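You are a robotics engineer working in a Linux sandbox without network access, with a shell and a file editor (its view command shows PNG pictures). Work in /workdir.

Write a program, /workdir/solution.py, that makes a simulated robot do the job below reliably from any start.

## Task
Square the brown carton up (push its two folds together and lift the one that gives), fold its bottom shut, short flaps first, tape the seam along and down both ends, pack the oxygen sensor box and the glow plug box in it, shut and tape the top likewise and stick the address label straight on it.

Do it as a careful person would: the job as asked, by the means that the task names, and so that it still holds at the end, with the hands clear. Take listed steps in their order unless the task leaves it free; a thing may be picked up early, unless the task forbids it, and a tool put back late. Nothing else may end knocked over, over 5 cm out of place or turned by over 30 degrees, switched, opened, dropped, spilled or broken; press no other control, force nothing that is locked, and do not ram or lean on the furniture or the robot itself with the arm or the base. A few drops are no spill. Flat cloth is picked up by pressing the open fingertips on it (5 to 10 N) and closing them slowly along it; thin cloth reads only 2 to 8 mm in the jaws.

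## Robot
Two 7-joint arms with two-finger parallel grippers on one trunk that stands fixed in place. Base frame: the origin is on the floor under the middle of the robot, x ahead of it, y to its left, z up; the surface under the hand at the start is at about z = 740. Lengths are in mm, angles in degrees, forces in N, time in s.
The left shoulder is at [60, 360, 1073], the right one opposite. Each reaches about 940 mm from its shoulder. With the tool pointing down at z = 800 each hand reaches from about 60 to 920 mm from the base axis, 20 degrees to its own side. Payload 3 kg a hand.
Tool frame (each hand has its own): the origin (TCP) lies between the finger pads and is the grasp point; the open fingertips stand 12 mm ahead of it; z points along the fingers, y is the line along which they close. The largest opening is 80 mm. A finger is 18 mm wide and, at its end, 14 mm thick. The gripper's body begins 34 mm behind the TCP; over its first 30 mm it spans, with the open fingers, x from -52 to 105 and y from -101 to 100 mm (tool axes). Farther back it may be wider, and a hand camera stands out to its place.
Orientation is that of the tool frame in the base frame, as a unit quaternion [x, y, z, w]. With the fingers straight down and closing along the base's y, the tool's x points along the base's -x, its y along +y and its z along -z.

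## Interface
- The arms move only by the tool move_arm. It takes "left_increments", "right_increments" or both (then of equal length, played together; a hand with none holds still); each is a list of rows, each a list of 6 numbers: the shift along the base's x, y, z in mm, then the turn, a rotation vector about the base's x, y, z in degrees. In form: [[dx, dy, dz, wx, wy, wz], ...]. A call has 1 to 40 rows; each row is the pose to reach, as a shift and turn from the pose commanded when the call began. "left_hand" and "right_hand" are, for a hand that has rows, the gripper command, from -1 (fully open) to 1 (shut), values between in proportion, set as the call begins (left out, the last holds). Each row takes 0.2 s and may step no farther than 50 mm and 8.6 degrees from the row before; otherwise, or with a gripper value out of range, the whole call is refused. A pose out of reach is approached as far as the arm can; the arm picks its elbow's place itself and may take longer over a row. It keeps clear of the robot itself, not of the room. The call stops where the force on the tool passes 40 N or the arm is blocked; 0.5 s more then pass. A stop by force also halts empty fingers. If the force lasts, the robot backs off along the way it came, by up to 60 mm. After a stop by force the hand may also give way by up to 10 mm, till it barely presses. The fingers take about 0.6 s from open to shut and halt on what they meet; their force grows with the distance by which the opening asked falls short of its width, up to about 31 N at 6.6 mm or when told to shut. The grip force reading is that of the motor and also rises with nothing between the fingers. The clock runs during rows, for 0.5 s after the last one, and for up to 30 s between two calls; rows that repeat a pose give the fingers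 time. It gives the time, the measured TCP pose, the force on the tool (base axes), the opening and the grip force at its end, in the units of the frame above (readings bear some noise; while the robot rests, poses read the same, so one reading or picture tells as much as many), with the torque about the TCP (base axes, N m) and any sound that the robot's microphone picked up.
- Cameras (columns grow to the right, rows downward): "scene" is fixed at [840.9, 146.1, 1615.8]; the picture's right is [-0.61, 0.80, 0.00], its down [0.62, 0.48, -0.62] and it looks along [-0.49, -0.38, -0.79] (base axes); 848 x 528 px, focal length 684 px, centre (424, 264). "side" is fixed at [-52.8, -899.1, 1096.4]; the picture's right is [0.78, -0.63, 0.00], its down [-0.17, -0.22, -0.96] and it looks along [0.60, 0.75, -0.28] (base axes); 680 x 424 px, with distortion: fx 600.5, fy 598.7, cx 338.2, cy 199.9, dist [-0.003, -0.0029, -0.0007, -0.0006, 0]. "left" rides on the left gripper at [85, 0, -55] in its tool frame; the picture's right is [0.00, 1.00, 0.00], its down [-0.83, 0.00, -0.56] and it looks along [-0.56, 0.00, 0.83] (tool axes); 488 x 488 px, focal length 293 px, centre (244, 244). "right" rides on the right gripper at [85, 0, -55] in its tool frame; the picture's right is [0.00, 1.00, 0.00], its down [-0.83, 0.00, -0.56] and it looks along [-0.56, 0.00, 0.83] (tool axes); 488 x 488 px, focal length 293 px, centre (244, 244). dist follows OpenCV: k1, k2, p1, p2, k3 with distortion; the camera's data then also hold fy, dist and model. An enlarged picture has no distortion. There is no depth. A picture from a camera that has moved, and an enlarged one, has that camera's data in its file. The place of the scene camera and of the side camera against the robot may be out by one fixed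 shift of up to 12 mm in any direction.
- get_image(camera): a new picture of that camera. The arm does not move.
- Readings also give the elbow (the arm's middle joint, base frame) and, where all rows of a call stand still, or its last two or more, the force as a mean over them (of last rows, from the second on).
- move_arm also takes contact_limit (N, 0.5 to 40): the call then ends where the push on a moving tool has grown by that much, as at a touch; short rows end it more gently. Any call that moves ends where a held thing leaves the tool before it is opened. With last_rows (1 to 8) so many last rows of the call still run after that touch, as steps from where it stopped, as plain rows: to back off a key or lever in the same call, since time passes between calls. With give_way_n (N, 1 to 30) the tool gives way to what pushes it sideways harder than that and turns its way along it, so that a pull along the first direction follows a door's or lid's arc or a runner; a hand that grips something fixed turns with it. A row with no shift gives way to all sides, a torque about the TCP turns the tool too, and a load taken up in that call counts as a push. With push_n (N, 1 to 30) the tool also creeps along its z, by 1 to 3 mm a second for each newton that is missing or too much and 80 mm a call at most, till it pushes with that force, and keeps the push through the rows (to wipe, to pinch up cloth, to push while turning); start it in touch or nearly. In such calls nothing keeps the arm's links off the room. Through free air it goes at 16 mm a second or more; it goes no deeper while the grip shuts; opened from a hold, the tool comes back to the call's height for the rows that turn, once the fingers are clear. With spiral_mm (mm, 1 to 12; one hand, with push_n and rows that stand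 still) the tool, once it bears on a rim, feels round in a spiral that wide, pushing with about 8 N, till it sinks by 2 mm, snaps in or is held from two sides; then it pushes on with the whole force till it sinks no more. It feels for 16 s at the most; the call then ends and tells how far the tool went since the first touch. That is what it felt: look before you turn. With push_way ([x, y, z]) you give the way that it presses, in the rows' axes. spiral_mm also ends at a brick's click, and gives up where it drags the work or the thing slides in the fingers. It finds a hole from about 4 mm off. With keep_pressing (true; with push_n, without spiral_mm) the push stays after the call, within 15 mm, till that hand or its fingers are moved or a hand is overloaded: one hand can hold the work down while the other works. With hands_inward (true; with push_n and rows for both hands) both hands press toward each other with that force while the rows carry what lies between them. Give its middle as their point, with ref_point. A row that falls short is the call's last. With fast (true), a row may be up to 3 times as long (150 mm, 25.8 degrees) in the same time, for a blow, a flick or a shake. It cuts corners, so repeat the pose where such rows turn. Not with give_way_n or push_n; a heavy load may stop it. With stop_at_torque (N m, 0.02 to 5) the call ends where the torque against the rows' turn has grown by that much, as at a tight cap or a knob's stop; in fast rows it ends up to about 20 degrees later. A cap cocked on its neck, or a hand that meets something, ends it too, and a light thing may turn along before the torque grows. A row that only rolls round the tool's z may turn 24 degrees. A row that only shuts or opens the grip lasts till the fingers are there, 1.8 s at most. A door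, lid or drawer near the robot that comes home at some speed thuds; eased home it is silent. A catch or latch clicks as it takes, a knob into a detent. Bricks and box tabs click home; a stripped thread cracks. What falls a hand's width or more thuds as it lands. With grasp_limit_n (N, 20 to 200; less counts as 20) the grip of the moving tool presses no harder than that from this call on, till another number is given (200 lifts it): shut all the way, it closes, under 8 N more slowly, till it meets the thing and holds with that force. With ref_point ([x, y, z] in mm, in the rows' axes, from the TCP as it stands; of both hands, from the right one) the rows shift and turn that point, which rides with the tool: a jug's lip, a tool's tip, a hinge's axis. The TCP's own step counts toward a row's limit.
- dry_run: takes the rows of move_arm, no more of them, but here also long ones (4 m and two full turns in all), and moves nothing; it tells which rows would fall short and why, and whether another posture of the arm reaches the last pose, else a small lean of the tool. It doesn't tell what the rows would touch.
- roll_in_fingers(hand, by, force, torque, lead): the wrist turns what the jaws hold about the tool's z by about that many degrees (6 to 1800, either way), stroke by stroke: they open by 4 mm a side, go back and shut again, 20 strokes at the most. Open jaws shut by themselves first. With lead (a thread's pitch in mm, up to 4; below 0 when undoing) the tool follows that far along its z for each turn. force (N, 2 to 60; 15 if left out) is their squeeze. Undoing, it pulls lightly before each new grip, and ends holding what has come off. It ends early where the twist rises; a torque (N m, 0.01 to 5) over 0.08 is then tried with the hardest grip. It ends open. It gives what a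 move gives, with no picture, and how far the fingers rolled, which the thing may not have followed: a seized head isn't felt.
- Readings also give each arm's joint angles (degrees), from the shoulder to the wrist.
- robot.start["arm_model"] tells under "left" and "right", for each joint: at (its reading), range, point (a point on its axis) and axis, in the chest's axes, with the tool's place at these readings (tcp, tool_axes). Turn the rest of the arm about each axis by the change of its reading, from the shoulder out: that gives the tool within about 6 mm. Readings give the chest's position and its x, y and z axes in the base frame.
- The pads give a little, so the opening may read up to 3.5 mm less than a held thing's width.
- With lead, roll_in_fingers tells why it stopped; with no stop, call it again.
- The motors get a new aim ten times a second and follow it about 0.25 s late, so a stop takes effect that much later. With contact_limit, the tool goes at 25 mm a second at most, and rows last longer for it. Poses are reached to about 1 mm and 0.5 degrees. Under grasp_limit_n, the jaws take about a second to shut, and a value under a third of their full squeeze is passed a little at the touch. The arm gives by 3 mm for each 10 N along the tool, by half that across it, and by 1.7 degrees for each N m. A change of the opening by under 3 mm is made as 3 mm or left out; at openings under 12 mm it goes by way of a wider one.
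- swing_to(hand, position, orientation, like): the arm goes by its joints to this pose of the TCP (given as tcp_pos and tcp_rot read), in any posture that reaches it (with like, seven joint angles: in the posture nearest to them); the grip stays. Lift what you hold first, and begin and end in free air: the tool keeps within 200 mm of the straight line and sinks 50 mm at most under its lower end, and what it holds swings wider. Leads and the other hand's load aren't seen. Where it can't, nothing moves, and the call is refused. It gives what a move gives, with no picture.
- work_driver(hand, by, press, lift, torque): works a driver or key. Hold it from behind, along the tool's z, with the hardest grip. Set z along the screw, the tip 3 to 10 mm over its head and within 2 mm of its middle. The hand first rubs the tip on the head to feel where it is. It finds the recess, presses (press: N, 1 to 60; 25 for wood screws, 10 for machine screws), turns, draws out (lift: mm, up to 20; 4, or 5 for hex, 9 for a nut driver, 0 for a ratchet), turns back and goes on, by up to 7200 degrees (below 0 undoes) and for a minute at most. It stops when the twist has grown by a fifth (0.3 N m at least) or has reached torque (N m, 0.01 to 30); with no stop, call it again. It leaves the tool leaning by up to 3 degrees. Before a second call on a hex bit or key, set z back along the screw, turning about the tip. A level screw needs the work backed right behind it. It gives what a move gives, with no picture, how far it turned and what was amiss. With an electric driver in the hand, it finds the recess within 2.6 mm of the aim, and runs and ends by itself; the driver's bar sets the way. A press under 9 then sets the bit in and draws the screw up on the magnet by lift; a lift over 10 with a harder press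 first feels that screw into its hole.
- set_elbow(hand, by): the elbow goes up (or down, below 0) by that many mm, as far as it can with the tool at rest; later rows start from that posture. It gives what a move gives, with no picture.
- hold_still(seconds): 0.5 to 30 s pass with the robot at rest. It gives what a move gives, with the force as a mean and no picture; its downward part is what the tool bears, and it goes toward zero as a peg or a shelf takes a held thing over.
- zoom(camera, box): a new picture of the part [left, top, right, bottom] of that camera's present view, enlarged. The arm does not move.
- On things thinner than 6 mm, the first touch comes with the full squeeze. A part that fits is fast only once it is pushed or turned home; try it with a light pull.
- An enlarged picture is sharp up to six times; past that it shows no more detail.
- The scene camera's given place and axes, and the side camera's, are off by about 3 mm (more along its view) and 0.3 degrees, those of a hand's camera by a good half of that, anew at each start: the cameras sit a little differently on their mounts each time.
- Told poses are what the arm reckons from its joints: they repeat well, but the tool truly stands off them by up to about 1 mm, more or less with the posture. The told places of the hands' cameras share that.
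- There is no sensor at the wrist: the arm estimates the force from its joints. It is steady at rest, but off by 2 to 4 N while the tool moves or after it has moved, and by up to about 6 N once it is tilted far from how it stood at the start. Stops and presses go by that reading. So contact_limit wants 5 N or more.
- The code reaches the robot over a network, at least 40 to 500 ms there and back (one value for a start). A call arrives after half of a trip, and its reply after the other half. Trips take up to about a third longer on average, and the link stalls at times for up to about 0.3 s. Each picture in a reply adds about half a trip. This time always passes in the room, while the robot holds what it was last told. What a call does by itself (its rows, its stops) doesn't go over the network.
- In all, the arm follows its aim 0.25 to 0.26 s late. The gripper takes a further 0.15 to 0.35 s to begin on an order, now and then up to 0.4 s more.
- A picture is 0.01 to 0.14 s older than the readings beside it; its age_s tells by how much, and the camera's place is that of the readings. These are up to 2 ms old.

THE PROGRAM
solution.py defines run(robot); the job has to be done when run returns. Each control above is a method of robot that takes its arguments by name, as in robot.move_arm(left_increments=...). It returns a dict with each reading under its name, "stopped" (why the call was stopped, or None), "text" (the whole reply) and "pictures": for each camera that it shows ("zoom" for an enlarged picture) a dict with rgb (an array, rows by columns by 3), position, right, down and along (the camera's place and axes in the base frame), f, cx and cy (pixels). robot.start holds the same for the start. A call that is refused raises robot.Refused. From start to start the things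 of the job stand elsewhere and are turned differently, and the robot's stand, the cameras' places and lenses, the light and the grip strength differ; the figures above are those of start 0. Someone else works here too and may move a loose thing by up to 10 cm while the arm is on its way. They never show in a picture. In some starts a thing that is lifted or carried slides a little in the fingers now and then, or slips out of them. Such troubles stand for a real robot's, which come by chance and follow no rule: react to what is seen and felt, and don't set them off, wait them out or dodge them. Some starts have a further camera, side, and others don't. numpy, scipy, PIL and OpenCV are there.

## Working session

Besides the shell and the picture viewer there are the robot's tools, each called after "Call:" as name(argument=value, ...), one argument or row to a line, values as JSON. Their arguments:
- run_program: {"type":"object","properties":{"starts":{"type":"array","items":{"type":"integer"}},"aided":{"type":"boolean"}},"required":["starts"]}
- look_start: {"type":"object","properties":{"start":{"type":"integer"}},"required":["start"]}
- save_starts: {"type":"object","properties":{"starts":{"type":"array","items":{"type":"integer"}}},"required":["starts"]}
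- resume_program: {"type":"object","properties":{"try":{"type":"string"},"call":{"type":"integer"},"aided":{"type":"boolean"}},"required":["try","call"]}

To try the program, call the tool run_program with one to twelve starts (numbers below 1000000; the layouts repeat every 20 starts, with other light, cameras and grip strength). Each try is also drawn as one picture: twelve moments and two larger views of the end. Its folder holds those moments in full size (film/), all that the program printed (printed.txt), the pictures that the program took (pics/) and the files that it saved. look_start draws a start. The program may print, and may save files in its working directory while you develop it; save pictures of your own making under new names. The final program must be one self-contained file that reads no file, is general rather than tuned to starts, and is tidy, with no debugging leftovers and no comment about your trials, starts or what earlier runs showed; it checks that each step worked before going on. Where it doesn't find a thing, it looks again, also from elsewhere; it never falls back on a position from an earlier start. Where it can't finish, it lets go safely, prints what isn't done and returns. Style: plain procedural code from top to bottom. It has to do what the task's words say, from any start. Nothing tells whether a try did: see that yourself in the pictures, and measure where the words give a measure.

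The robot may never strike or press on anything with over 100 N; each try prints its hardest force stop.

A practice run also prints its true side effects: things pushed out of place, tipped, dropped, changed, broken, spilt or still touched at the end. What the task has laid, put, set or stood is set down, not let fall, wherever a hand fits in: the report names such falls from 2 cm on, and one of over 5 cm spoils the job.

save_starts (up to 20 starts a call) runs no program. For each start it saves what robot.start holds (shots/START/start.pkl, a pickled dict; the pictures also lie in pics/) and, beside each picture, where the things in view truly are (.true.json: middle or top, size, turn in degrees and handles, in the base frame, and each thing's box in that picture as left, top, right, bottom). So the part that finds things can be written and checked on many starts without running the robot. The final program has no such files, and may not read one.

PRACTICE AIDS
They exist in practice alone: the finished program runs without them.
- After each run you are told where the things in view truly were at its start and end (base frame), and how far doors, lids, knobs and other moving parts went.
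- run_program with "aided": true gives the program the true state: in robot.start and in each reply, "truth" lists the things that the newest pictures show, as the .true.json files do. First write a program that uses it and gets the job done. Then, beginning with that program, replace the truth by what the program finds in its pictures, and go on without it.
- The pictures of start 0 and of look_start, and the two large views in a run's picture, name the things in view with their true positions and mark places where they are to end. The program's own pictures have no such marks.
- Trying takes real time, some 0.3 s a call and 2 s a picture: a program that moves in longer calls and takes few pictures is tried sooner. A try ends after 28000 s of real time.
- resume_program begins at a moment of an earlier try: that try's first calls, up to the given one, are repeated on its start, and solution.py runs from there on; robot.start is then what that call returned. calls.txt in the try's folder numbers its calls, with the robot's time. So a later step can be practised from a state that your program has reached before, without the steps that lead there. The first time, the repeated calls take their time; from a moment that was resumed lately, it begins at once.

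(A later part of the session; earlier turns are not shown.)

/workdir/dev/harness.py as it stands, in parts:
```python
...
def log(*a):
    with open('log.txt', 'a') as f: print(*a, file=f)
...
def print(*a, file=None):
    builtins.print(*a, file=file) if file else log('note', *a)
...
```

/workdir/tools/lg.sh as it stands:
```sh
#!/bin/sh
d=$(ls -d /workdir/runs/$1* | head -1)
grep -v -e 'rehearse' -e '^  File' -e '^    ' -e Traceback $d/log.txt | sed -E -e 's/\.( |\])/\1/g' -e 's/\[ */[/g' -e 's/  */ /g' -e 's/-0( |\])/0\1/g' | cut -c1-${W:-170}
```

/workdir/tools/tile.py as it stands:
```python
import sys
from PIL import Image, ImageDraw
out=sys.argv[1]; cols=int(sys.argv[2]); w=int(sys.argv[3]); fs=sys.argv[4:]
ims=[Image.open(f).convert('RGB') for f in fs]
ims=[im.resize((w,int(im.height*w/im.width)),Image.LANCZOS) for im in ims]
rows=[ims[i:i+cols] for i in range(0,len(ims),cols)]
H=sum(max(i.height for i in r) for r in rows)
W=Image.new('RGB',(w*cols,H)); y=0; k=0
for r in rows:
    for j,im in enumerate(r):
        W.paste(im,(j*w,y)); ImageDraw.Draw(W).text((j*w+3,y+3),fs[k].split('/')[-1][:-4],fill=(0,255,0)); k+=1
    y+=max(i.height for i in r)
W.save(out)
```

```bash
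cd /workdir && ls runs/119* runs/119*/ | head -40; cat dev/harness.py; cat dev/x_see.py; cat tools/build.py
```

```text
runs/119_start60:
a_left.png
a_right.png
a_scene.png
a_side.png
calls.txt
film
film.png
log.txt
pics
printed.txt
solution.py

runs/119_start60/:
a_left.png
a_right.png
a_scene.png
a_side.png
calls.txt
film
film.png
log.txt
pics
printed.txt
solution.py


# ---- development harness
import pickle, time, base64, traceback
np.set_printoptions(precision=1, suppress=True, linewidth=200)
DEV = dict(calls=0, truth={})
class Proxy:
    def __init__(s, r): s.r = r; s.start = r.start; s.Refused = r.Refused
    def __getattr__(s, n):
        def f(**k):
            r = getattr(s.r, n)(**k)
            DEV['calls'] += 1
            DEV['fresh'] = [x['name'] for x in r.get('truth') or []]
            for x in r.get('truth') or []:
                old = DEV['truth'].get(x['name'])
                if old and x['name'] in (*BOXES, 'red tape gun', 'label feeder', 'leaflet') and not any(bot[h, 'busy'] for h in HANDS) and x['name'] not in world['packed'] and np.linalg.norm(np.subtract(old['centre'], x['centre'])) > 4:
                    log('note MOVED #%d' % DEV['calls'], x['name'], old['centre'], old['yaw'], '->', x['centre'], x['yaw'], x['tilt'])
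                DEV['truth'][x['name']] = x
            skip = ('stops so far', 't:', 'left_', 'right_', 'chest', 'left joints allow', 'right joints allow', 'hardest press')
            e = [l[:150] for l in r['text'].split('\n') if l and not l.startswith(skip)] if n in ('move_arm', 'swing_to') else []
            if n in ('move_arm', 'swing_to'):
                log('  #%d %s L%s F%s o%.0f R%s F%s o%.1f %s' % (DEV['calls'], n[:5], np.round(r['left_tcp_pos']), np.round(r['left_force']), r['left_opening'], np.round(r['right_tcp_pos']), np.round(r['right_force']), r['right_opening'], e or ''), (np.round(r['right_joint angles']).astype(int).tolist(), own_gap(r), round(r['right_gripper_force'])) if bot['right', 'busy'] else '', near(r), short_truth() if VERBOSE else '')
            return r
        return f
def log(*a):
    with open('log.txt', 'a') as f: print(*a, file=f)
import builtins
def say(*a):
    log(*a); builtins.print(*a)
def print(*a, file=None):
    builtins.print(*a, file=file) if file else log('note', *a)
def joints_text():
    return ' '.join('%s=%.0f' % (''.join(w[0] for w in n.split()[2:]), x['now']) for n, x in sorted(DEV['truth'].items()) if 'now' in x)
def true_carton():
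    t = DEV['truth']; w = [t.get('brown carton' + k) for k in ('', ' back wall')]
    if not all(w): return ''
    return 'true front %s yaw %s tilt %s mid %s' % (w[0]['centre'], w[0]['yaw'], w[0]['tilt'], (np.array(w[0]['centre']) + w[1]['centre']) / 2)
def wrap(name, after):
    inner = globals()[name]
    def f(*a, **k):
        t = time.process_time(); r = inner(*a, **k); after(r, time.process_time() - t, *a); return r
    globals()[name] = f
def fig(T): return None if T is None else np.r_[T[:2, 3], azimuth(T)]
wrap('fit', lambda r, t, *a: log('  fit', r[0], 'q%.2f %.1fs' % (r[1], t)))
wrap('find_carton', lambda r, t, *a: log(' carton', world['stance'], fig(r), np.array(world['figures']), true_carton(), flaps_text()))
wrap('best_place', lambda r, t, *a: log(' place', fig(r), '%.0fs' % t))
wrap('rehearse', lambda r, t, *a: log('  rehearse n%d best %.1f' % (len(r[0]), r[0].min())))
def after_survey(r, t, *a):
    log(' edge', world['edge'])
    for k, n in (('tape gun', 'red tape gun'), ('feeder', 'label feeder'), ('leaflet', 'leaflet'), *zip(BOXES, BOXES)):
        x = DEV['truth'].get(n, {}); log(' ', k, fig(world.get(k)), 'true', x.get('centre'), x.get('yaw'))
wrap('survey', after_survey)
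def upgrade():
    world.setdefault('strips', {})
    for h in HANDS: bot[h, 'busy'] = bot[h, 'busy'] or None
    if 'gun rest' not in world:
        world['gun rest'] = 'plate down'
        for k in ('tape gun', 'home'):
            if world.get(k) is not None: world[k] = place(*figures_of(world[k]))
_find_carton = find_carton
def find_carton(*a):
    old = world['carton']; r = _find_carton(*a); d = np.linalg.norm(old[:3, 3] - r[:3, 3])
    if d > 20: log('note carton off by %.0f' % d)
    return r
_tc = tape_contrast
def tape_contrast(view, frame, along):
    r = _tc(view, frame, along)
    if r.max() > 0: log(' tape', view['hand'], ' '.join('%d' % k for k in 100 * r[::2 if len(r) > 10 else 1]))
    return r
wrap('is_taped', lambda r, t, *a: log('note taped', r))
wrap('find_label', lambda r, t, *a: log('note label', fig(r), DEV['truth'].get('address label', {}).get('centre'), DEV['truth'].get('address label', {}).get('yaw'), true_carton()))
def run(robot):
    if STATE:
        b, w, DEV['calls'] = pickle.loads(base64.b64decode(STATE)); bot.update(b); world.update(w); upgrade(); bot['robot'] = Proxy(robot)
        if 'left_tcp_pos' in robot.start: bot['reply'] = robot.start
    else: begin(Proxy(robot))
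    for i, (name, step) in list(enumerate(STEPS))[FIRST:LAST]:
        b = {k: v for k, v in bot.items() if k != 'robot'}; b['reply'] = {k: v for k, v in b['reply'].items() if k not in ('pictures', 'truth')}
        pickle.dump((b, world, DEV['calls']), open('state%d.pkl' % i, 'wb'))
        log('STEP', i, name, 'call', DEV['calls'], 't', bot['reply']['t'])
        try:
            (attempt(step) if RETRY else step())
        except Exception as e:
            say('FAILED', i, name, repr(e)[:150]); log(traceback.format_exc()); return
    b = {k: v for k, v in bot.items() if k != 'robot'}; b['reply'] = {k: v for k, v in b['reply'].items() if k not in ('pictures', 'truth')}
    pickle.dump((b, world, DEV['calls']), open('state%d.pkl' % (i + 1), 'wb'))
    if LAST > 50: let_go(); park(*HANDS)
    import resource; say('DONE to', i, 'call', DEV['calls'], 'MB', resource.getrusage(0).ru_maxrss // 1024, 'cpu', int(time.process_time()))
def enter(robot):
    b, w, DEV['calls'] = pickle.loads(base64.b64decode(STATE)); bot.update(b); world.update(w); upgrade(); bot['robot'] = Proxy(robot)
    if 'left_tcp_pos' in robot.start: bot['reply'] = robot.start
    else: call('hold_still', seconds=0.5)
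    for h in HANDS: bot[h] = measured(h)
def show(tag='', names=('lw',)):
    t = DEV['truth'].get('brown carton', {})
    log(tag, 'front', t.get('centre'), t.get('yaw'), 'tilt', t.get('tilt'), [w for w in joints_text().split() if w.split('=')[0] in names])
def zoom_at(cam, at, size, name):
    v = call('get_image', camera=cam)['pictures'][cam]; c = project(v, np.array(at, float)); r = size * v['f'] / ((at - v['position']) @ v['along']) / 2
    z = call('zoom', camera=cam, box=[int(max(0, c[0] - r)), int(max(0, c[1] - r)), int(min(v['rgb'].shape[1], c[0] + r)), int(min(v['rgb'].shape[0], c[1] + r))])
    cv2.imwrite(name + '.png', z['pictures']['zoom']['rgb'][..., ::-1])

def near(r):
    g = gap(*[balls(h, np.array(r[h + '_joint angles']), bot[h, 'load']) for h in HANDS])
    return 'gap%.0f' % g if g < 40 else ''
def short_truth():
    name = {2: 'brown carton inside', 3: 'address label', 4: 'red tape gun'}.get(VERBOSE, 'brown carton')
    t = DEV['truth'].get(name, {})
    text = '%s %s t%s ' % (np.array(t.get('centre', t.get('top', []))), t.get('yaw'), t.get('tilt')) + ' '.join(w for w in joints_text().split() if VERBOSE < 3 and w[:2] not in ('bw', 'rw') and abs(float(w.split('=')[1])) > 1.9 and abs(float(w.split('=')[1]) - 90) > 1.1)
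    if name not in DEV['fresh']: text = '?' + text
    old, DEV['text'] = DEV.get('text'), text
    return '| ' + text if text != old else ''
def flaps_text():
    return ' '.join(w for w in joints_text().split() if w[:2] not in ('bw', 'rw') and abs(float(w.split('=')[1])) > 1 and abs(float(w.split('=')[1]) - 90) > 1.1)
FINDERS['tape gun'] = lambda v: find_gun(v)
wrap('find_gun', lambda r, t, *a: log(' gun', world.get('gun rest'), fig(r), DEV['truth'].get('red tape gun', {}).get('centre'), DEV['truth'].get('red tape gun', {}).get('yaw')))

def inspect_tape(height, tag='i'):
    f=raised(world['carton'],height)
    for k,(x,side,hands) in enumerate(((-123,azimuth(f)+180,['right']),(123,azimuth(f)+40,['left']))):
        h=hands[0]; target=apply(f,np.array([[x*0.8,0,40.]]))[0]
        def lay_out(o): return {h:[camera_pose(target,side+o[0],o[1],o[2])]}
        take_up(np.eye(4),lay_out(easiest([(a,b,c) for a in (0,-25,25,-50) for b in (50,40) for c in (260,330)],lay_out,ignore=())),ignore=())
        jaws([h],80); v=photo(h); cv2.imwrite('%s%d.png'%(tag,k),v['rgb'][...,::-1])

_travel=travel
def travel(goals):
    direct=[[(h, goals[h]) for h in order] for order in itertools.permutations(goals)]
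    r=max(room_on_way(l) for l in direct)
    if r<15: log('note direct room %.0f'%r)
    _travel(goals)

FINDERS['feeder'] = lambda v: find_feeder(v)
wrap('find_feeder', lambda r, t, *a: log(' feeder', fig(r), DEV['truth'].get('label feeder', {}).get('centre'), DEV['truth'].get('label feeder', {}).get('yaw')))

_chm=carton_has_moved
def carton_has_moved(view):
    mask = outline(view, STANCES[world['stance']][0](*world['figures']), world['carton'])
    inside = (cv2.erode(mask, np.ones((31, 31))) > 0) & view['seen']
    log('hover', view['hand'], world['stance'], inside.sum() // 1000, (view['colours']['table'] & inside).sum() // 1000)
    return _chm(view)
wrap('colour_share', lambda r, t, *a: log('share', a[1], '%.2f' % r))

def own_gap(r):
    m, q = balls('right', np.array(r['right_joint angles']), bot['right', 'load'])
    return int(gap((m[:-15], q[:-15]), (m[-6:], q[-6:])))
_take_up = take_up
def take_up(frame, paths, **how):
    if len(paths.get('right', ())) > 25 and how.get('loads'):
        t = rehearse(in_frames([frame], paths), seeds=40, **how)[1]['right'][:, 0]; log('note model', t[[0, 8, 20, -9, -6]].round().astype(int).tolist())
    _take_up(frame, paths, **how)

def gun_in_hand(tag):
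    for cam in ('scene', 'side', 'left'):
        try: r = call('get_image', camera=cam)
        except Exception: continue
        cv2.imwrite('%s_%s.png' % (tag, cam), r['pictures'][cam]['rgb'][..., ::-1])
    r = call('get_image', camera='right'); cv2.imwrite('%s_right.png' % tag, r['pictures']['right']['rgb'][..., ::-1])
    G = measured('right') @ np.linalg.inv(GUN_GRIP)
    say(tag, 'model', G[:3, 3], 'open', reading('right', 'opening'), reading('right', 'gripper_force'), 'F', reading('right', 'force'), 'M', (reading('right', 'wrist_torque') * 100), {k: v for k, v in DEV['truth'].get('red tape gun', {}).items() if k not in ('name', 'box')}, true_carton())
def run(robot):
    bot.update(robot=Proxy(robot), failures=0); world.update(packed={})
    b, w, _ = pickle.loads(base64.b64decode(STATE)); bot.update(b); bot['right', 'load'] = GUN_LOAD
    call('hold_still', seconds=0.5)
    gun_in_hand('a')
    say(robot.start['text'][:900]); say('own', own_gap(bot['reply']))
"""build.py [from=RUN:STEP] [last=N] [retry=1] [verbose=1] [extra=file] | final"""
import sys,glob,base64,pickle,ast
o=dict(a.split('=') for a in sys.argv[1:] if '=' in a)
s=''.join(open(f).read() for f in sorted(glob.glob('/workdir/src/[0-9]*.py')))
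if 'final' not in sys.argv:
    state,first='',0
    if 'from' in o:
        r,first=o['from'].split(':'); d=sorted(glob.glob("/workdir/runs/%s*"%r),key=len)[0]
        raw=open('%s/state%s.pkl'%(d,first),'rb').read(); state=base64.b64encode(raw).decode()
        print('resume',d.split('/')[-1],'call',pickle.loads(raw)[2])
    s+='\nSTATE=%r\nFIRST,LAST,RETRY,VERBOSE=%s,%s,%s,%s\n'%(state,first,o.get('last',99),o.get('retry',0),o.get('verbose',0))+open('/workdir/dev/harness.py').read()
    if 'extra' in o: s+=open(o['extra']).read()
ast.parse(s); open('/workdir/solution.py','w').write(s)
```

```bash
cd /workdir && python3 tools/build.py final && python3 tools/tile.py /tmp/t.png 2 640 runs/119_start60/a_scene.png runs/119_start60/a_side.png runs/119_start60/a_left.png runs/119_start60/a_right.png && cat runs/119_start60/printed.txt | cut -c1-700; sed -n 172,210p runs/117_start60/calls.txt | cut -c1-220
```

```text
a model [ 247.2 -369.7 1018.6] open 22.1 34.6 F [2.6 0.5 0.7] M [-16.  54.  36.] {'centre': [261.0, -377.0, 1017.0], 'size': [307.0, 125.0, 58.0], 'yaw': 20.0, 'tilt': 81, 'foot_top_z': [898.0, 1136.0], 'handles': [[174.0, -411.0, 1036.0]]} true front [345.0, -464.0, 877.0] yaw 146.0 tilt 90 mid [ 295. -535.  877.]
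t: 576.8
left_tcp_pos: [488.6, -150.5, 937.1]
left_tcp_rot: [0.613, 0.767, -0.119, 0.149]
left_force: [-1.5, -1.0, -0.3]
left_wrist_torque: [0.4, 0.06, 0.18]
left_opening: 13.5
left_gripper_force: 0.1
left_joint angles: [41.3, 22.8, 8.6, 115.0, 17.6, 23.9, -43.6]
left_elbow: [200.1, 219.9, 1333.0]
right_tcp_pos: [216.6, -399.0, 1018.9]
right_tcp_rot: [-0.021, 0.756, 0.602, -0.256]
right_force: [1.7, -0.6, 1.7]
right_wrist_torque: [-0.22, 0.5, 0.16]
right_opening: 22.1
right_gripper_force: 34.3
right_joint angles: [-30.6, -11.2, -15.1, 155.5, 21.2, 113.9, -53.6]
right_elbow: [64.0, -387.2, 1397.8]
right joints allow a turn about the tool's z of: [170.0, -160.0]
chest position: [0.1, -0.0, 1073.0]
chest axes: [[1.0, 0.0001, 0.0001], [-0.0001, 1.0, -0.0002], [-0.0001, 0.0002, 1.0]]
stops so far: 1, the hardest at 56 N
stopped in row 34 (right hand): the force on the tool passed its limit at
own 36
172 498.4 s move_arm
173 500.5 s move_arm
174 502.0 s move_arm
175 505.1 s move_arm
176 511.6 s swing_to
177 515.9 s swing_to
178 516.7 s move_arm
179 516.9 s get_image
180 519.1 s move_arm
181 521.0 s move_arm
182 524.1 s move_arm
183 529.4 s move_arm
184 530.3 s move_arm
185 531.1 s move_arm
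186 532.0 s move_arm
187 533.0 s move_arm
188 533.9 s move_arm
189 534.8 s move_arm
190 535.7 s move_arm
191 536.5 s move_arm
192 537.4 s move_arm
193 538.3 s move_arm
194 539.2 s move_arm
195 540.1 s move_arm
196 542.2 s move_arm
197 544.4 s move_arm
198 548.5 s move_arm
199 551.1 s move_arm
200 554.2 s move_arm
201 557.5 s move_arm
202 563.0 s move_arm
203 564.9 s move_arm
204 567.1 s move_arm
205 569.4 s move_arm
206 576.8 s move_arm
207 578.9 s hold_still
208 581.2 s move_arm
209 583.7 s move_arm
210 585.4 s move_arm
```

View /tmp/t.png

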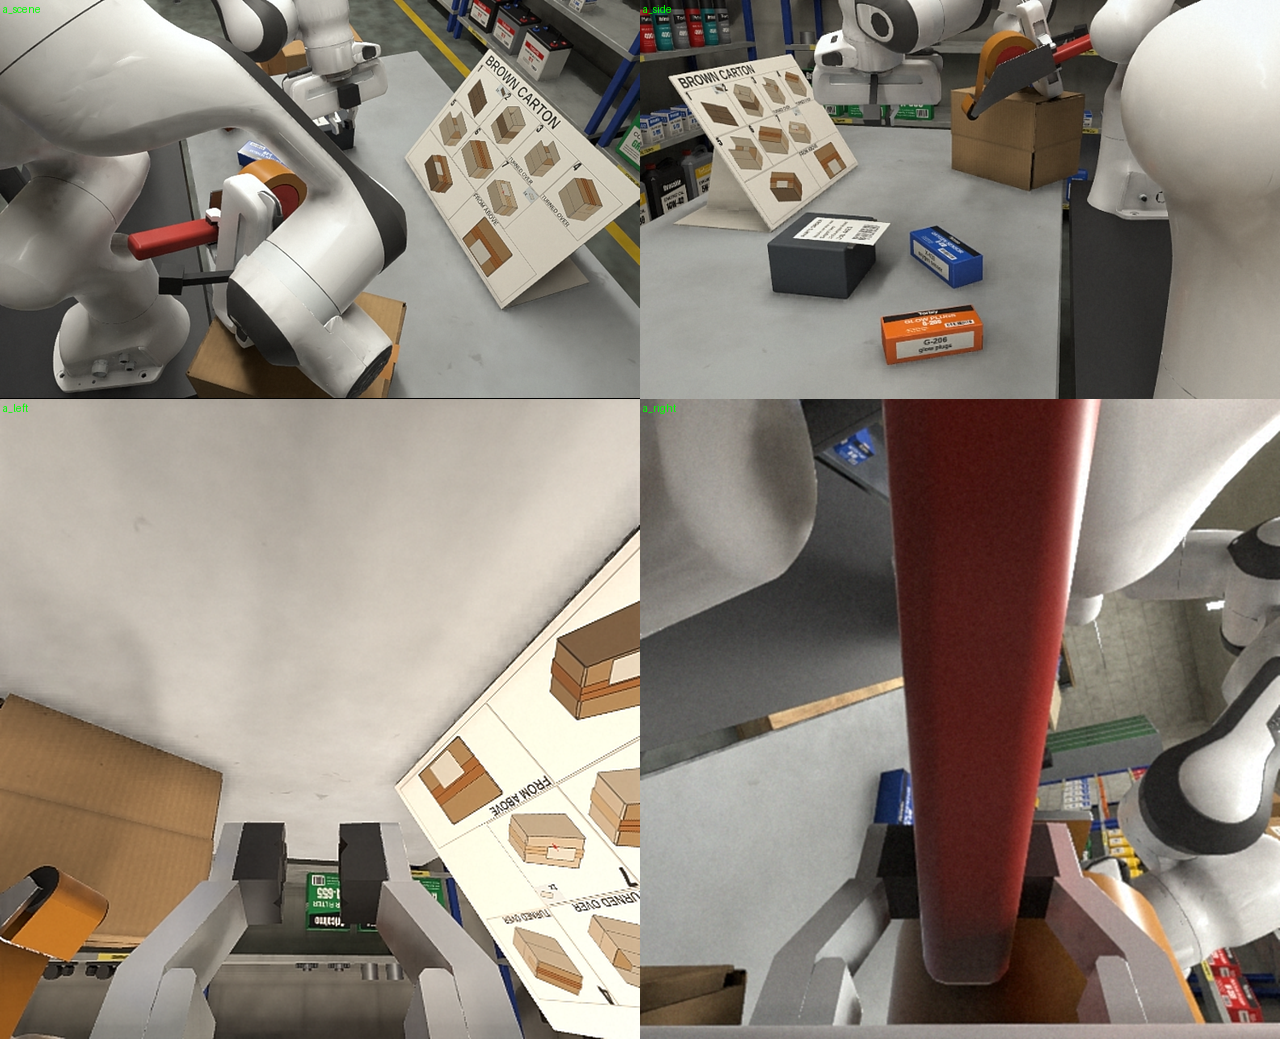

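```bash
cd /workdir && python3 tools/build.py last=7 verbose=1; grep -o "stopped in row 34.*" runs/119_start60/log.txt | head -2; cat tools/c.sh tools/notes.sh
```

```text
stopped in row 34 (right hand): the force on the tool passed its limit at
#!/bin/sh
# c.sh RUN FROM TO [width] [L|R]: log lines of these calls
W=400 /workdir/tools/lg.sh $1 | awk -v a=$2 -v b=$3 '/^ #/{n=substr($1,2)+0} n>=a&&n<=b' | sed -E 's/\| .*//; s/move_ //' | { case "$5" in L) sed -E 's/ R\[[^]]*\] F\[[^]]*\] o[.0-9]*//';; R) sed -E 's/L\[[^]]*\] F\[[^]]*\] o[.0-9]* //; s/\(\[[^]]*\], /(/';; *) cat;; esac; } | cut -c1-${4:-130} | head -70
#!/bin/bash
# notes.sh RUN : notes of each start of a batch
for d in runs/$1_start*; do r=$(basename $d); echo "== $r leant $(grep -c leant $d/log.txt)"; W=400 tools/lg.sh $r | awk '/^STEP/{st=$2} /^note/&&!/direct room/&&!/note model/&&!/taped True/&&!/label lies/&&!/note label/{print st": "$0}' | cut -c1-${W:-130} | uniq -c | head -${N:-12}; done
```

Call:
run_program(
  starts=[60],
  aided=true,
)

```text
start 60: the program ran to its end; ended at 573 s after 206 calls; force stops 1, the hardest at 54 N; side effects: order carton front top is still touched; order gun is still touched; order carton back bottom is still touched; picture: runs/120_start60/film.png
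truly, at the start (base frame, mm): brown carton middle [370.0, -215.0, 742.0], turned -90.0 degrees; oxygen sensor box middle [353.0, -21.0, 760.0], turned 133.0 degrees; brown carton inside top [325.0, -215.0, 828.0], turned -90.0 degrees; glow plug box middle [326.0, 179.0, 757.0], turned -155.0 degrees; address label middle [485.0, 40.0, 815.0], turned -90.0 degrees; label feeder middle [511.0, 40.0, 777.0], turned -90.0 degrees; brown carton back top flap middle [464.0, -385.0, 752.0], turned to 0.0 degrees (shut 90.0, open 0.0); brown carton right top flap middle [460.0, -420.0, 745.0], turned to -0.0 degrees (shut 90.0, open 0.0); brown carton back wall middle [370.0, -385.0, 752.0], turned to 178.0 degrees (shut 90.0, open 0.0); brown carton front top flap middle [464.0, -215.0, 742.0], turned to 0.0 degrees (shut 90.0, open 0.0); brown carton left top flap middle [460.0, -180.0, 749.0], turned to 0.0 degrees (shut 90.0, open 0.0); brown carton right wall middle [370.0, -420.0, 745.0], turned to 2.0 degrees (shut 90.0, open 0.0); leaflet middle [769.0, -300.0, 873.0], turned -90.0 degrees; brown carton left wall middle [370.0, -180.0, 749.0], turned to 2.0 degrees (shut 90.0, open 0.0); brown carton back bottom flap middle [276.0, -385.0, 752.0], turned to 0.0 degrees (shut 90.0, open 0.0); brown carton right bottom flap middle [280.0, -420.0, 745.0], turned to -0.0 degrees (shut 90.0, open 0.0)
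truly, at the end (base frame, mm): brown carton middle [199.0, -360.0, 876.0], turned -135.0 degrees; oxygen sensor box middle [353.0, -21.0, 760.0], turned 133.0 degrees; brown carton inside top [261.0, -421.0, 921.0], turned -135.0 degrees; glow plug box middle [326.0, 179.0, 757.0], turned -155.0 degrees; address label middle [485.0, 40.0, 815.0], turned -90.0 degrees; red tape gun middle [250.0, -367.0, 1020.0], turned 37.0 degrees; brown carton front bottom flap middle [230.0, -391.0, 927.0], turned to 90.5 degrees (shut 90.0, open 0.0); brown carton right bottom flap middle [204.0, -481.0, 918.0], turned to 96.6 degrees (shut 90.0, open 0.0); brown carton back bottom flap middle [288.0, -456.0, 927.0], turned to 90.4 degrees (shut 90.0, open 0.0); brown carton left bottom flap middle [313.0, -366.0, 917.0], turned to 98.7 degrees (shut 90.0, open 0.0); brown carton right wall middle [173.0, -510.0, 876.0], turned to 87.9 degrees (shut 90.0, open 0.0); brown carton back wall middle [318.0, -486.0, 876.0], turned to 92.1 degrees (shut 90.0, open 0.0); brown carton left wall middle [345.0, -337.0, 876.0], turned to 87.9 degrees (shut 90.0, open 0.0); brown carton front top flap middle [199.0, -360.0, 783.0], turned to -0.2 degrees (shut 90.0, open 0.0); label feeder middle [511.0, 40.0, 777.0], turned -90.0 degrees; brown carton right top flap middle [173.0, -510.0, 787.0], turned to -0.1 degrees (shut 90.0, open 0.0)
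truly, parts that move: brown carton back top flap turns from 90 (shut) to 0 (open) degrees: 0 at the start, -0.6 to 1.1 on the way, 1 at the end; brown carton right top flap turns from 90 (shut) to 0 (open) degrees: -0 at the start, -0.1 to -0 on the way, -0.1 at the end; brown carton back wall turns from 90 (shut) to 0 (open) degrees: 178 at the start, 45 to 178 on the way, 92.1 at the end; brown carton front top flap turns from 90 (shut) to 0 (open) degrees: 0 at the start, -0.2 to 1.6 on the way, -0.2 at the end; brown carton left top flap turns from 90 (shut) to 0 (open) degrees: 0 at the start, 0 to 0.1 on the way, 0.1 at the end; brown carton right wall turns from 90 (shut) to 0 (open) degrees: 2 at the start, 2 to 135 on the way, 87.9 at the end; brown carton left wall turns from 90 (shut) to 0 (open) degrees: 2 at the start, 2 to 135 on the way, 87.9 at the end; brown carton back bottom flap turns from 90 (shut) to 0 (open) degrees: 0 at the start, -12 to 90.6 on the way, 90.4 at the end
FAILED 6 tape the bottom Trouble('stopped in row 34 (right hand): the force on the tool passed its limit at 54 N (the readings are from after the stop); the commanded pose is
```

```bash
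cd /workdir && W=400 tools/lg.sh 120_start60 | awk '/^ #/{n=substr($1,2)+0} n>=168' | sed -E 's/move_ //' | cut -c1-250 | head -50; grep " carton " runs/120_start60/log.txt | tail -2 | cut -c1-250
```

```text
 #168 L[573 36 1277] F[-2 -3 1] o80 R[353 -657 1002] F[0 2 1] o79.5 
 fit [388.1 -633.6 11 ] q0.61 0.5s
 fit [362.5 -681.7 230.1] q0.41 0.5s
 fit [369.6 -641.6 30.8] q0.52 0.6s
 fit [374 -640.2 31.8] q0.53 0.6s
 gun plate down [388.1 -633.6 11 ] [384.0, -636.0, 769.0] 10.0
 #170 L[573 36 1277] F[-2 -2 1] o80 R[353 -657 842] F[0 2 1] o79.5 
 fit [386.1 -633.1 10.9] q0.67 0.8s
 fit [230.8 -662.4 190.4] q0.98 0.7s
 fit [350.2 -645.3 25.6] q0.34 0.7s
 fit [350.5 -646.8 23.5] q0.38 0.8s
 gun plate down [386.1 -633.1 10.9] [384.0, -636.0, 769.0] 10.0
 #172 L[573 36 1277] F[-2 -2 1] o80 R[352 -657 771] F[0 2 1] o79.5 
 #173 L[573 36 1277] F[-2 -2 1] o80 R[352 -656 772] F[0 3 0] o22.1 
 #174 L[574 36 1277] F[-2 -2 1] o80 R[352 -656 772] F[0 3 2] o22.1 
 #175 L[574 35 1277] F[-2 -2 0] o80 R[351 -657 1002] F[1 2 -4] o22.1 ([-32, -22, -18, 155, 13, 38, -70], 186, 34) 
note model [[-9, 23, 22, 82, 57, 111, 69], [-10, 21, 20, 100, 53, 105, 53], [-17, 3, 17, 121, 50, 111, 41], [-33, -13, -14, 155, 20, 117, -50], [-29, -7, -13, 156, 23, 111, -51]]
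 #176 swing L[359 -271 1028] F[0 -1 1] o80 R[351 -657 1001] F[1 2 -4] o22.1 ([-32, -22, -18, 155, 13, 38, -70], 185, 34) 
 #177 swing L[359 -271 1028] F[-1 -1 -1] o80 R[579 -85 1240] F[2 0 -5] o22.1 ([-8, 23, 20, 81, 57, 112, 68], 410, 34) gap30 
 #178 L[359 -271 1026] F[-1 -1 0] o80 R[579 -86 1240] F[1 0 -4] o22.1 ([-8, 22, 20, 82, 58, 112, 68], 410, 34) gap33 
hover left bottom up 250 0
 #180 L[359 -271 968] F[-1 -1 5] o80 R[579 -86 1240] F[1 0 -4] o22.1 ([-8, 22, 20, 82, 58, 112, 68], 409, 34) | [369 -152 876] -140.0 t90 bbf=62 fbf=60 lbf=97 rbf=97
 #181 L[359 -272 941] F[-2 -2 10] o13 R[578 -86 1240] F[1 0 -4] o22.1 ([-8, 22, 20, 82, 58, 112, 68], 409, 34) | [368 -152 876] -140.0 t90 lbf=97 rbf=97
 #182 L[359 -272 941] F[-2 -2 11] o13 R[566 -97 1063] F[1 -1 -2] o22.1 ([-7, 27, 18, 98, 52, 101, 50], 388, 34) | [369 -152 876] -140.0 t90 lbf=97 rbf=97
 #183 L[359 -272 941] F[-3 -2 11] o13 R[542 -117 1127] F[1 0 -3] o22.1 ['heard: rip, rip, rip'] ([-9, 18, 18, 101, 54, 106, 53], 364, 34) | [368 -152 876] -140.0 t90 lbf=97 rbf=97
 #184 L[359 -272 941] F[-3 -2 11] o13 R[542 -117 1126] F[2 0 -4] o22.1 ([-9, 18, 18, 102, 54, 106, 53], 364, 34) 
 #185 L[359 -272 941] F[-2 -3 10] o13 R[542 -117 1124] F[1 0 -3] o22.1 ([-9, 18, 18, 102, 54, 106, 53], 364, 34) 
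 #186 L[359 -272 941] F[-3 -2 11] o13 R[542 -117 1122] F[1 0 -3] o22.1 ([-9, 18, 18, 102, 54, 106, 53], 363, 34) 
 #187 L[359 -272 941] F[-3 -2 11] o13 R[542 -117 1121] F[1 0 -3] o22.1 ([-9, 18, 18, 102, 54, 106, 52], 363, 34) 
 #188 L[359 -272 941] F[-3 -2 11] o13 R[542 -117 1118] F[2 0 -2] o22.1 ([-9, 19, 18, 102, 54, 105, 52], 363, 34) 
 #189 L[359 -272 941] F[-3 -2 11] o13 R[542 -117 1116] F[1 -1 -1] o22.1 ([-9, 19, 18, 102, 54, 105, 52], 363, 34) 
 #190 L[359 -272 941] F[-3 -2 11] o13 R[542 -117 1115] F[3 0 1] o22.1 ([-9, 19, 18, 102, 54, 105, 52], 363, 34) 
 #191 L[359 -272 941] F[-2 -3 10] o13 R[543 -117 1115] F[4 1 2] o22.1 ([-9, 19, 18, 102, 54, 105, 51], 363, 34) 
 #192 L[359 -272 941] F[-3 -2 11] o13 R[543 -117 1113] F[5 2 1] o22.1 ([-9, 19, 18, 102, 54, 105, 51], 363, 34) 
 #193 L[359 -272 941] F[-3 -3 11] o13 R[544 -116 1112] F[6 2 1] o22.1 ([-9, 19, 18, 102, 54, 104, 51], 363, 34) 
 #194 L[359 -272 941] F[-3 -2 11] o13 R[544 -116 1112] F[6 2 3] o22.1 ([-9, 19, 18, 102, 54, 104, 51], 363, 34) 
 #195 L[359 -272 941] F[-3 -3 11] o13 R[544 -116 1112] F[6 2 5] o22.1 ([-9, 19, 18, 102, 54, 104, 51], 363, 34) 
 #196 L[359 -272 941] F[-3 -2 11] o13 R[521 -136 1112] F[8 6 12] o25.4 ([-11, 15, 17, 108, 54, 106, 49], 336, 34) | [368 -152 876] -140.0 t90 lbf=98 rbf=97
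 #197 L[359 -272 941] F[-3 -4 10] o13 R[497 -155 1114] F[10 9 16] o30.7 ([-12, 11, 16, 112, 53, 108, 48], 310, 34) gap20 | [368 -153 876] -140.0 t90 lbf=99 rbf=97
 #198 L[216 -106 1031] F[0 -2 -1] o14 R[494 -159 1106] F[1 0 -5] o22.1 ['heard: snap'] ([-12, 11, 16, 112, 51, 108, 52], 308, 35) | [262 -293 876] -145.0 t90 lbf=97 lw=88 rbf=97
 #199 L[216 -106 1032] F[0 -2 0] o14 R[453 -194 1110] F[1 1 -3] o22.1 ([-14, 3, 14, 122, 50, 110, 40], 260, 34) 
 #200 L[216 -106 1032] F[-1 -1 0] o14 R[404 -235 1109] F[2 1 -4] o22.1 ([-17, -6, 10, 132, 49, 112, 25], 210, 34) 
 #201 L[216 -106 1032] F[-1 -1 1] o14 R[354 -278 1102] F[2 1 -4] o22.1 ([-20, -13, 5, 141, 45, 114, 8], 168, 34) | [258 -295 876] -144.0 t90 lbf=97 lw=88 rbf=97
 #202 L[486 -149 963] F[-3 -1 0] o14 R[354 -278 1102] F[2 1 -5] o22.1 ([-20, -13, 5, 141, 45, 114, 9], 169, 34) gap29 | [257 -295 876] -144.0 t90 lbf=97 lw=88 rbf=97
 #203 L[486 -150 938] F[-3 -1 1] o14 R[355 -278 1102] F[2 0 -4] o22.1 ([-20, -13, 5, 141, 45, 114, 9], 169, 34) gap35 
 #204 L[487 -150 938] F[-3 -1 1] o14 R[326 -303 1098] F[2 0 -3] o22.1 ([-26, -16, 5, 144, 41, 117, 3], 136, 34) | [234 -323 876] -138.0 t90 lbf=97 lw=88 rbf=97
 #205 L[487 -150 938] F[-2 -1 0] o14 R[295 -329 1095] F[2 0 -3] o22.1 ([-28, -19, 1, 148, 36, 119, -3], 112, 33) | [211 -346 876] -136.0 t90 lbf=97 lw=88 rbf=97
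 #206 L[486 -149 937] F[-2 -1 1] o14 R[216 -398 1019] F[2 2 2] o22.1 ['stopped in row 34 (right hand): the force on the tool passed its limit at 54 N (the readings are from after the stop); the commanded pose is now the m'] ([-31, -12, -15, 156, 21, 
FAILED 6 tape the bottom Trouble('stopped in row 34 (right hand): the force on the tool passed its limit at 54 N (the readings are from after the stop); the commanded pose is 
<run_path>.Trouble: stopped in row 34 (right hand): the force on the tool passed its limit at 54 N (the readings are from after the stop); the commanded pose is now the measured one
 carton bottom up [ 428.6 -215.2   40.7] [91.6 91.6 -4.7 -7.   0.9] true front [370.0, -155.0, 876.0] yaw -140.0 tilt 90 mid [ 426.5 -221.   876. ] bbf=-6 fbf=-6 lbf=97 rbf=97
 carton bottom up [ 426.5 -213.2   40.6] [87.6 90.8 56.8 55.9  1.4] true front [369.0, -152.0, 876.0] yaw -140.0 tilt 90 mid [ 424.5 -218.5  876. ] bbf=53 fbf=53 lbf=97 rbf=97
```

```bash
cd /workdir && grep "#206" runs/120_start60/log.txt | cut -c150-600; for d in runs/116_start* runs/113_start* runs/112_start*; do echo -n "$(basename $d) "; grep -B1 "snap" $d/log.txt | grep -oE "R\[[^]]*\] F\[[^]]*\] o[.0-9]*|\], -?[0-9]+, [0-9]+\)" | tr -d '\n' | tr -s ' ' | sed 's/\.//g' | cut -c1-220; echo; done
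```

```text
assed its limit at 54 N (the readings are from after the stop); the commanded pose is now the m'] ([-31, -12, -15, 156, 21, 114, -55], 35, 35)  | [ 199. -360.  877.] -135.0 t90 lbf=99 lw=88 rbf=97
116_start40 R[ 211 -406 972] F[-6 -7 -4] o220], 40, 38)R[ 268 -356 1047] F[-1 -2 -5] o224], 79, 37)R[ 240 -428 888] F[-9 -5 -1] o220], 51, 37)R[ 306 -389 964] F[-1 -2 -4] o227], 109, 37)

116_start45 R[ 204 -412 973] F[-11 -9 -1] o220], 48, 35)R[ 259 -357 1051] F[-5 -5 -3] o227], 75, 35)R[ 252 -434 888] F[-11 -8 1] o223], 64, 35)R[ 319 -393 966] F[-4 -2 -1] o227], 122, 35)

116_start47 R[ 201 -415 973] F[-11 -5 -3] o220], 35, 40)R[ 264 -370 1051] F[-4 -0 -8] o224], 76, 39)R[ 251 -434 889] F[-12 -4 0] o224], 65, 39)R[ 317 -393 968] F[-4 -2 -3] o228], 121, 39)

116_start51 R[ 221 -383 973] F[-2 -9 -6] o220], 36, 39)R[ 275 -329 1051] F[ 1 -5 -7] o220], 86, 39)R[ 308 -272 889] F[-6 -7 -6] o220], 68, 39)R[ 379 -239 967] F[ 1 -4 -7] o224], 137, 39)

116_start52 R[ 271 -361 1049] F[ 0 0 -3] o241], 83, 20)R[ 262 -368 1170] F[-1 1 -4] o236], 101, 20)R[ 245 -430 924] F[-5 -2 -2] o230], 62, 20)R[ 245 -430 888] F[-5 -4 -3] o238], 56, 20)R[ 310 -391 965] F[-1 -1 -5] o243], 113, 20)R[ 

116_start53 R[ 215 -377 973] F[-3 -5 -2] o220], 26, 44)R[ 271 -323 1050] F[ 3 -0 -3] o220], 81, 44)R[ 289 -260 887] F[-3 -0 -3] o220], 54, 44)R[ 358 -226 964] F[ 2 2 -3] o224], 148, 44)

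116_start55 R[ 224 -384 973] F[-6 -8 -3] o230], 38, 27)R[ 280 -331 1051] F[ 0 -4 -7] o235], 87, 27)R[ 281 -280 888] F[-7 -7 -2] o231], 46, 26)R[ 343 -234 966] F[-2 -4 -6] o235], 126, 27)

116_start56 R[ 208 -390 972] F[ -8 -10 -1] o221], 36, 39)R[ 260 -334 1048] F[-4 -4 -5] o226], 73, 39)R[ 232 -415 888] F[-11 -12 -1] o228], 69, 39)R[ 281 -355 964] F[-3 -4 -5] o231], 94, 39)

116_start57 R[ 292 -263 973] F[-10 1 -4] o221], 55, 37)R[ 366 -239 1051] F[-3 2 -5] o224], 151, 37)R[ 302 -284 889] F[-10 1 -5] o224], 59, 37)R[ 373 -254 967] F[-4 3 -5] o227], 138, 38)

116_start59 R[ 204 -401 973] F[-7 -6 -2] o235], 32, 24)R[ 262 -351 1051] F[-2 -3 -7] o238], 73, 24)R[ 290 -320 889] F[-5 -3 -3] o224], 41, 24)R[ 360 -289 968] F[-2 -1 -6] o231], 123, 24)R[ 351 -293 1088] F[ 0 0 -6] o228], 146, 24)

113_start21 R[ 200 -398 973] F[-10 -4 -2] o221], 29, 42)R[ 257 -346 1051] F[-3 1 -4] o223], 69, 42)R[ 292 -329 889] F[-12 -3 -4] o221], 48, 42)R[ 361 -293 967] F[-4 1 -6] o223], 121, 42)

113_start23 R[ 204 -409 974] F[-8 -9 -2] o220], 41, 42)R[ 262 -356 1053] F[-4 -4 -4] o220], 77, 42)R[ 294 -296 890] F[-11 -7 -1] o220], 50, 42)R[ 365 -263 969] F[-2 -2 -2] o224], 130, 42)

113_start24 R[ 203 -397 973] F[ -8 -12 -2] o222], 36, 36)R[ 257 -344 1049] F[-3 -6 -3] o226], 70, 36)R[ 213 -405 973] F[ -7 -11 -3] o222], 46, 36)R[ 268 -352 1050] F[-2 -5 -3] o226], 80, 36)R[ 252 -408 887] F[-9 -9 -3] o222], 46, 36

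113_start26 R[ 199 -396 974] F[-4 -4 -0] o224], 30, 29)R[ 254 -342 1052] F[-2 1 -3] o227], 67, 29)R[ 219 -431 888] F[-7 -3 -0] o226], 41, 29)R[ 286 -392 967] F[-2 -1 -4] o230], 91, 29)

113_start28 R[ 200 -391 974] F[-2 -7 -4] o230], 28, 31)R[ 254 -338 1050] F[ 1 -2 -6] o230], 65, 30)R[ 251 -403 924] F[-1 -7 -4] o227], 81, 30)R[ 251 -403 888] F[-1 -6 -5] o235], 75, 30)R[ 298 -344 965] F[ 1 -2 -6] o238], 110, 30)

113_start30 R[ 221 -362 974] F[ -9 -10 -6] o220], 13, 44)R[ 280 -314 1051] F[-2 -7 -8] o221], 73, 44)R[ 275 -383 888] F[-11 -9 -4] o221], 46, 44)R[ 343 -347 965] F[-4 -6 -6] o224], 117, 44)

113_start34 R[ 302 -265 973] F[-9 -2 -2] o221], 41, 40)R[ 377 -250 1051] F[-3 -2 -4] o222], 141, 40)R[ 307 -264 973] F[-8 -2 -3] o221], 31, 40)R[ 381 -250 1051] F[-3 -1 -3] o221], 126, 40)R[ 319 -259 888] F[-9 -2 -2] o221], 80, 40)R

113_start38 R[ 196 -389 973] F[-9 -7 -0] o223], 23, 32)R[ 252 -337 1051] F[-4 -2 -0] o228], 63, 31)R[ 292 -296 888] F[-9 -4 -0] o223], 48, 32)R[ 360 -260 966] F[-3 -2 -2] o230], 131, 32)

112_start20 R[ 206 -394 973] F[-6 -5 -4] o221], 26, 42)R[ 265 -344 1052] F[-1 -1 -5] o224], 75, 42)R[ 230 -421 889] F[-8 -3 -3] o221], 32, 42)R[ 300 -388 968] F[-2 -1 -4] o224], 98, 42)

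112_start27 R[ 184 -419 973] F[-7 2 -4] o221], 30, 32)R[ 244 -372 1051] F[-3 4 -5] o225], 59, 32)R[ 223 -418 889] F[-8 4 -3] o221], 27, 32)R[ 293 -384 967] F[-2 6 -3] o227], 91, 32)

112_start29 R[ 202 -389 974] F[-4 -6 -3] o220], 20, 33)R[ 261 -338 1052] F[ 1 -2 -4] o228], 70, 33)R[ 295 -335 888] F[-8 -7 -4] o228], 51, 33)R[ 364 -299 967] F[-1 -2 -5] o231], 110, 33)

112_start32 R[ 203 -389 973] F[-6 -4 -4] o222], 24, 43)R[ 259 -338 1049] F[-2 -2 -6] o222], 67, 43)R[ 230 -420 889] F[-9 -4 -3] o222], 32, 43)R[ 300 -387 965] F[-3 -1 -6] o222], 99, 43)

112_start34 R[ 304 -275 973] F[-8 -2 -3] o221], 48, 40)R[ 379 -260 1051] F[-1 -1 -5] o221], 144, 40)

112_start37 R[ 302 -250 972] F[-5 -6 -3] o227], 21, 30)R[ 375 -229 1049] F[ 0 -4 -8] o231], 113, 30)R[ 302 -277 888] F[-4 -6 -4] o227], 60, 30)R[ 374 -248 966] F[-0 -2 -6] o231], 139, 30)

112_start38 R[ 200 -367 974] F[-8 -6 -0] o225], 14, 32)R[ 252 -311 1051] F[-2 -2 -2] o230], 64, 32)

112_start39 R[ 251 -334 1051] F[-3 0 -4] o235], 61, 23)R[ 243 -341 1171] F[-2 0 -3] o229], 89, 22)R[ 280 -332 889] F[-6 0 -2] o228], 33, 23)R[ 351 -302 967] F[-1 1 -4] o235], 125, 22)R[ 341 -306 1087] F[-1 1 -4] o228], 145, 22)
```

```bash
cd /workdir && cat > tools/tapef.py <<'E'
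"""tapef.py 'GLOB': pushes during taping"""
import sys,glob,re
for d in sorted(glob.glob('/workdir/runs/'+sys.argv[1])):
    try: L=open(d+'/log.txt').read().split('\n')
    except: continue
    rows=[]
    for l in L:
        m=re.match(r'\s*#(\d+) (\w+) L\[(.*?)\] F\[(.*?)\] o(\S+) R\[(.*?)\] F\[(.*?)\] o(\S+)(.*)',l)
        if m:
            f=lambda s:[float(x) for x in s.split()]
            rows.append((int(m[1]),m[2],f(m[3]),f(m[4]),float(m[5]),f(m[6]),f(m[7]),float(m[8]),m[9]))
        elif 'note model' in l: rows.append(None)
    for i,r in enumerate(rows):
        if r is None:
            seq=[]
            for q in rows[i+1:]:
                if q is None or (q[1]=='swing' and len(seq)>5): break
                if q[1]!='swing': seq.append(q)
            if len(seq)<12: continue
            k=5
            while k+1<len(seq) and abs(seq[k+1][5][0]-seq[5][5][0])<8: k+=1
            free=seq[5][6][2]
            print(d.split('/')[-1].replace('start',''),'#%d'%seq[0][0],'hold%.0f'%(seq[2][3][2]-seq[0][3][2]),'n%d'%(k-5),'z%.0f'%seq[k][5][2],' '.join('%.0f/%.0f'%(q[6][2]-free,q[7]) for q in seq[k:k+12]),'h2 %.0f'%(seq[k+8][3][2]-seq[k+7][3][2]) if len(seq)>k+8 else '')
E
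python3 tools/tapef.py '11[36]_*'; python3 tools/tapef.py '120_*'
```

```text
113_21 #179 hold12 n4 z1120 8/22 7/22 13/22 13/22 14/22 11/22 11/22 10/22 10/22 7/22 8/22 0/22 h2 9
113_21 #417 hold13 n4 z1036 7/22 11/22 8/22 8/22 11/22 16/22 9/22 8/22 8/22 8/22 8/22 1/22 h2 13
113_23 #185 hold9 n3 z1122 7/22 9/22 8/22 8/22 12/22 12/22 7/22 8/22 8/22 6/22 7/22 -1/22 h2 8
113_23 #425 hold11 n3 z1039 9/22 8/22 8/22 9/22 12/22 9/22 8/22 9/22 8/22 10/22 8/22 1/22 h2 11
113_24 #179 hold11 n6 z1117 10/22 8/22 10/22 9/22 11/22 12/22 7/22 8/22 8/22 8/22 7/22 0/22 h2 10
113_24 #285 hold10 n5 z1119 9/22 10/22 9/22 9/22 11/22 10/22 6/22 8/22 7/22 8/22 9/22 0/22 h2 10
113_24 #527 hold9 n6 z1033 11/22 9/22 9/22 9/22 13/22 9/22 11/22 13/22 12/22 8/22 10/22 1/22 h2 9
113_26 #276 hold10 n4 z1121 11/22 8/22 10/22 11/22 11/22 12/22 9/22 9/22 10/22 10/22 8/22 4/22 h2 9
113_26 #517 hold11 n4 z1036 11/22 11/22 10/22 9/22 10/22 11/22 11/22 13/22 12/22 9/22 7/22 3/22 h2 13
113_28 #178 hold11 n6 z1118 10/22 9/22 9/22 8/22 11/22 13/22 10/22 11/22 10/22 7/22 7/22 1/22 h2 10
113_28 #420 hold10 n6 z1034 10/22 12/22 8/22 9/22 10/22 11/22 9/22 9/22 8/22 11/22 7/22 2/23 h2 13
113_30 #178 hold9 n5 z1120 10/22 12/22 8/22 8/22 13/22 10/22 10/22 11/22 10/22 10/22 7/22 2/22 h2 9
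113_30 #417 hold11 n5 z1035 9/22 13/22 8/22 8/22 10/22 16/22 8/22 9/22 8/22 9/22 8/22 1/22 h2 12
113_34 #178 hold10 n5 z1120 8/22 8/22 9/22 10/22 12/22 11/22 8/22 9/22 9/22 10/22 6/22 1/22 h2 11
113_34 #238 hold9 n5 z1121 9/22 10/22 9/22 10/22 13/22 11/22 10/22 10/22 11/22 9/22 8/22 0/22 h2 9
113_34 #479 hold10 n5 z1036 8/22 9/22 9/22 9/22 10/22 13/22 11/22 10/22 10/22 12/22 8/22 0/22 h2 7
113_38 #178 hold9 n5 z1120 10/22 12/22 11/22 11/22 13/22 10/22 10/22 9/22 10/22 9/22 7/22 3/22 h2 8
113_38 #419 hold9 n4 z1036 7/22 8/22 8/22 8/22 13/22 11/22 8/22 10/22 8/22 8/22 9/22 0/22 h2 10
116_40 #178 hold11 n7 z1116 10/22 11/22 11/22 12/22 12/22 10/22 9/22 9/22 10/22 9/22 7/22 1/22 h2 10
116_40 #421 hold10 n6 z1032 10/22 8/22 8/22 8/22 14/22 11/22 10/22 9/22 9/22 12/22 8/22 0/22 h2 11
116_45 #179 hold10 n5 z1120 10/22 11/22 9/22 8/22 14/22 11/22 8/22 9/22 9/22 9/22 7/22 1/22 h2 13
116_45 #422 hold10 n5 z1035 10/22 8/22 8/22 9/22 14/22 11/22 10/22 9/22 9/22 10/22 6/22 0/22 h2 11
116_47 #178 hold10 n4 z1120 9/22 8/22 9/22 8/22 14/22 13/22 5/22 7/22 7/22 8/22 9/22 2/22 h2 7
116_47 #420 hold8 n4 z1036 8/22 8/22 9/22 9/22 15/22 12/22 11/22 8/22 8/22 10/22 7/22 2/22 h2 9
116_51 #178 hold8 n5 z1120 10/22 12/22 11/22 11/22 12/22 10/22 12/22 12/22 13/22 8/22 9/22 0/22 h2 9
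116_51 #420 hold10 n4 z1036 8/22 12/22 8/22 9/22 10/22 12/22 9/22 10/22 10/22 10/22 7/22 3/22 h2 10
116_52 #178 hold8 n6 z1117 9/22 9/22 11/22 9/22 14/22 13/22 12/22 12/22 11/22 8/22 9/22 3/23 h2 8
116_52 #428 hold11 n6 z1033 9/22 12/22 8/22 8/22 13/22 12/22 11/22 11/22 11/22 9/22 6/22 2/23 h2 11
116_53 #178 hold8 n5 z1119 8/22 11/22 8/22 8/22 12/22 13/22 9/22 9/22 8/22 10/22 5/22 1/22 h2 9
116_53 #464 hold12 n6 z1034 10/22 7/22 11/22 10/22 10/22 11/22 7/22 9/22 9/22 7/22 7/22 -1/22 h2 10
116_55 #184 hold9 n5 z1119 7/22 9/22 10/22 10/22 10/22 13/22 10/22 8/22 8/22 8/22 7/22 1/22 h2 11
116_55 #427 hold14 n5 z1034 8/22 10/22 9/22 7/22 11/22 15/22 6/22 8/22 7/22 9/22 8/22 -1/22 h2 16
116_56 #180 hold10 n6 z1116 9/22 11/22 10/22 8/22 11/22 14/22 12/22 8/22 8/22 9/22 7/22 4/22 h2 12
116_56 #426 hold12 n6 z1033 10/22 11/22 10/22 10/22 12/22 12/22 8/22 9/22 9/22 8/22 9/22 3/22 h2 14
116_57 #178 hold10 n4 z1121 8/22 11/22 10/22 11/22 12/22 10/22 10/22 9/22 9/22 9/22 9/22 0/22 h2 10
116_57 #401 hold9 n4 z1037 7/22 10/22 10/22 10/22 11/22 12/22 8/22 9/22 9/22 10/22 7/22 0/22 h2 10
116_59 #178 hold10 n5 z1119 8/22 9/22 10/22 11/22 13/22 12/22 7/22 9/22 9/22 8/22 9/22 3/22 h2 10
116_59 #421 hold10 n3 z1037 10/22 9/22 10/22 9/22 10/22 12/22 11/22 11/22 11/22 8/22 9/22 2/22 h2 9
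120_60 #178 hold10 n11 z1112 9/22 16/25 20/31 -1/22 1/22 0/22 0/22 -1/22 0/22 1/22 1/22 6/22 h2 1
```

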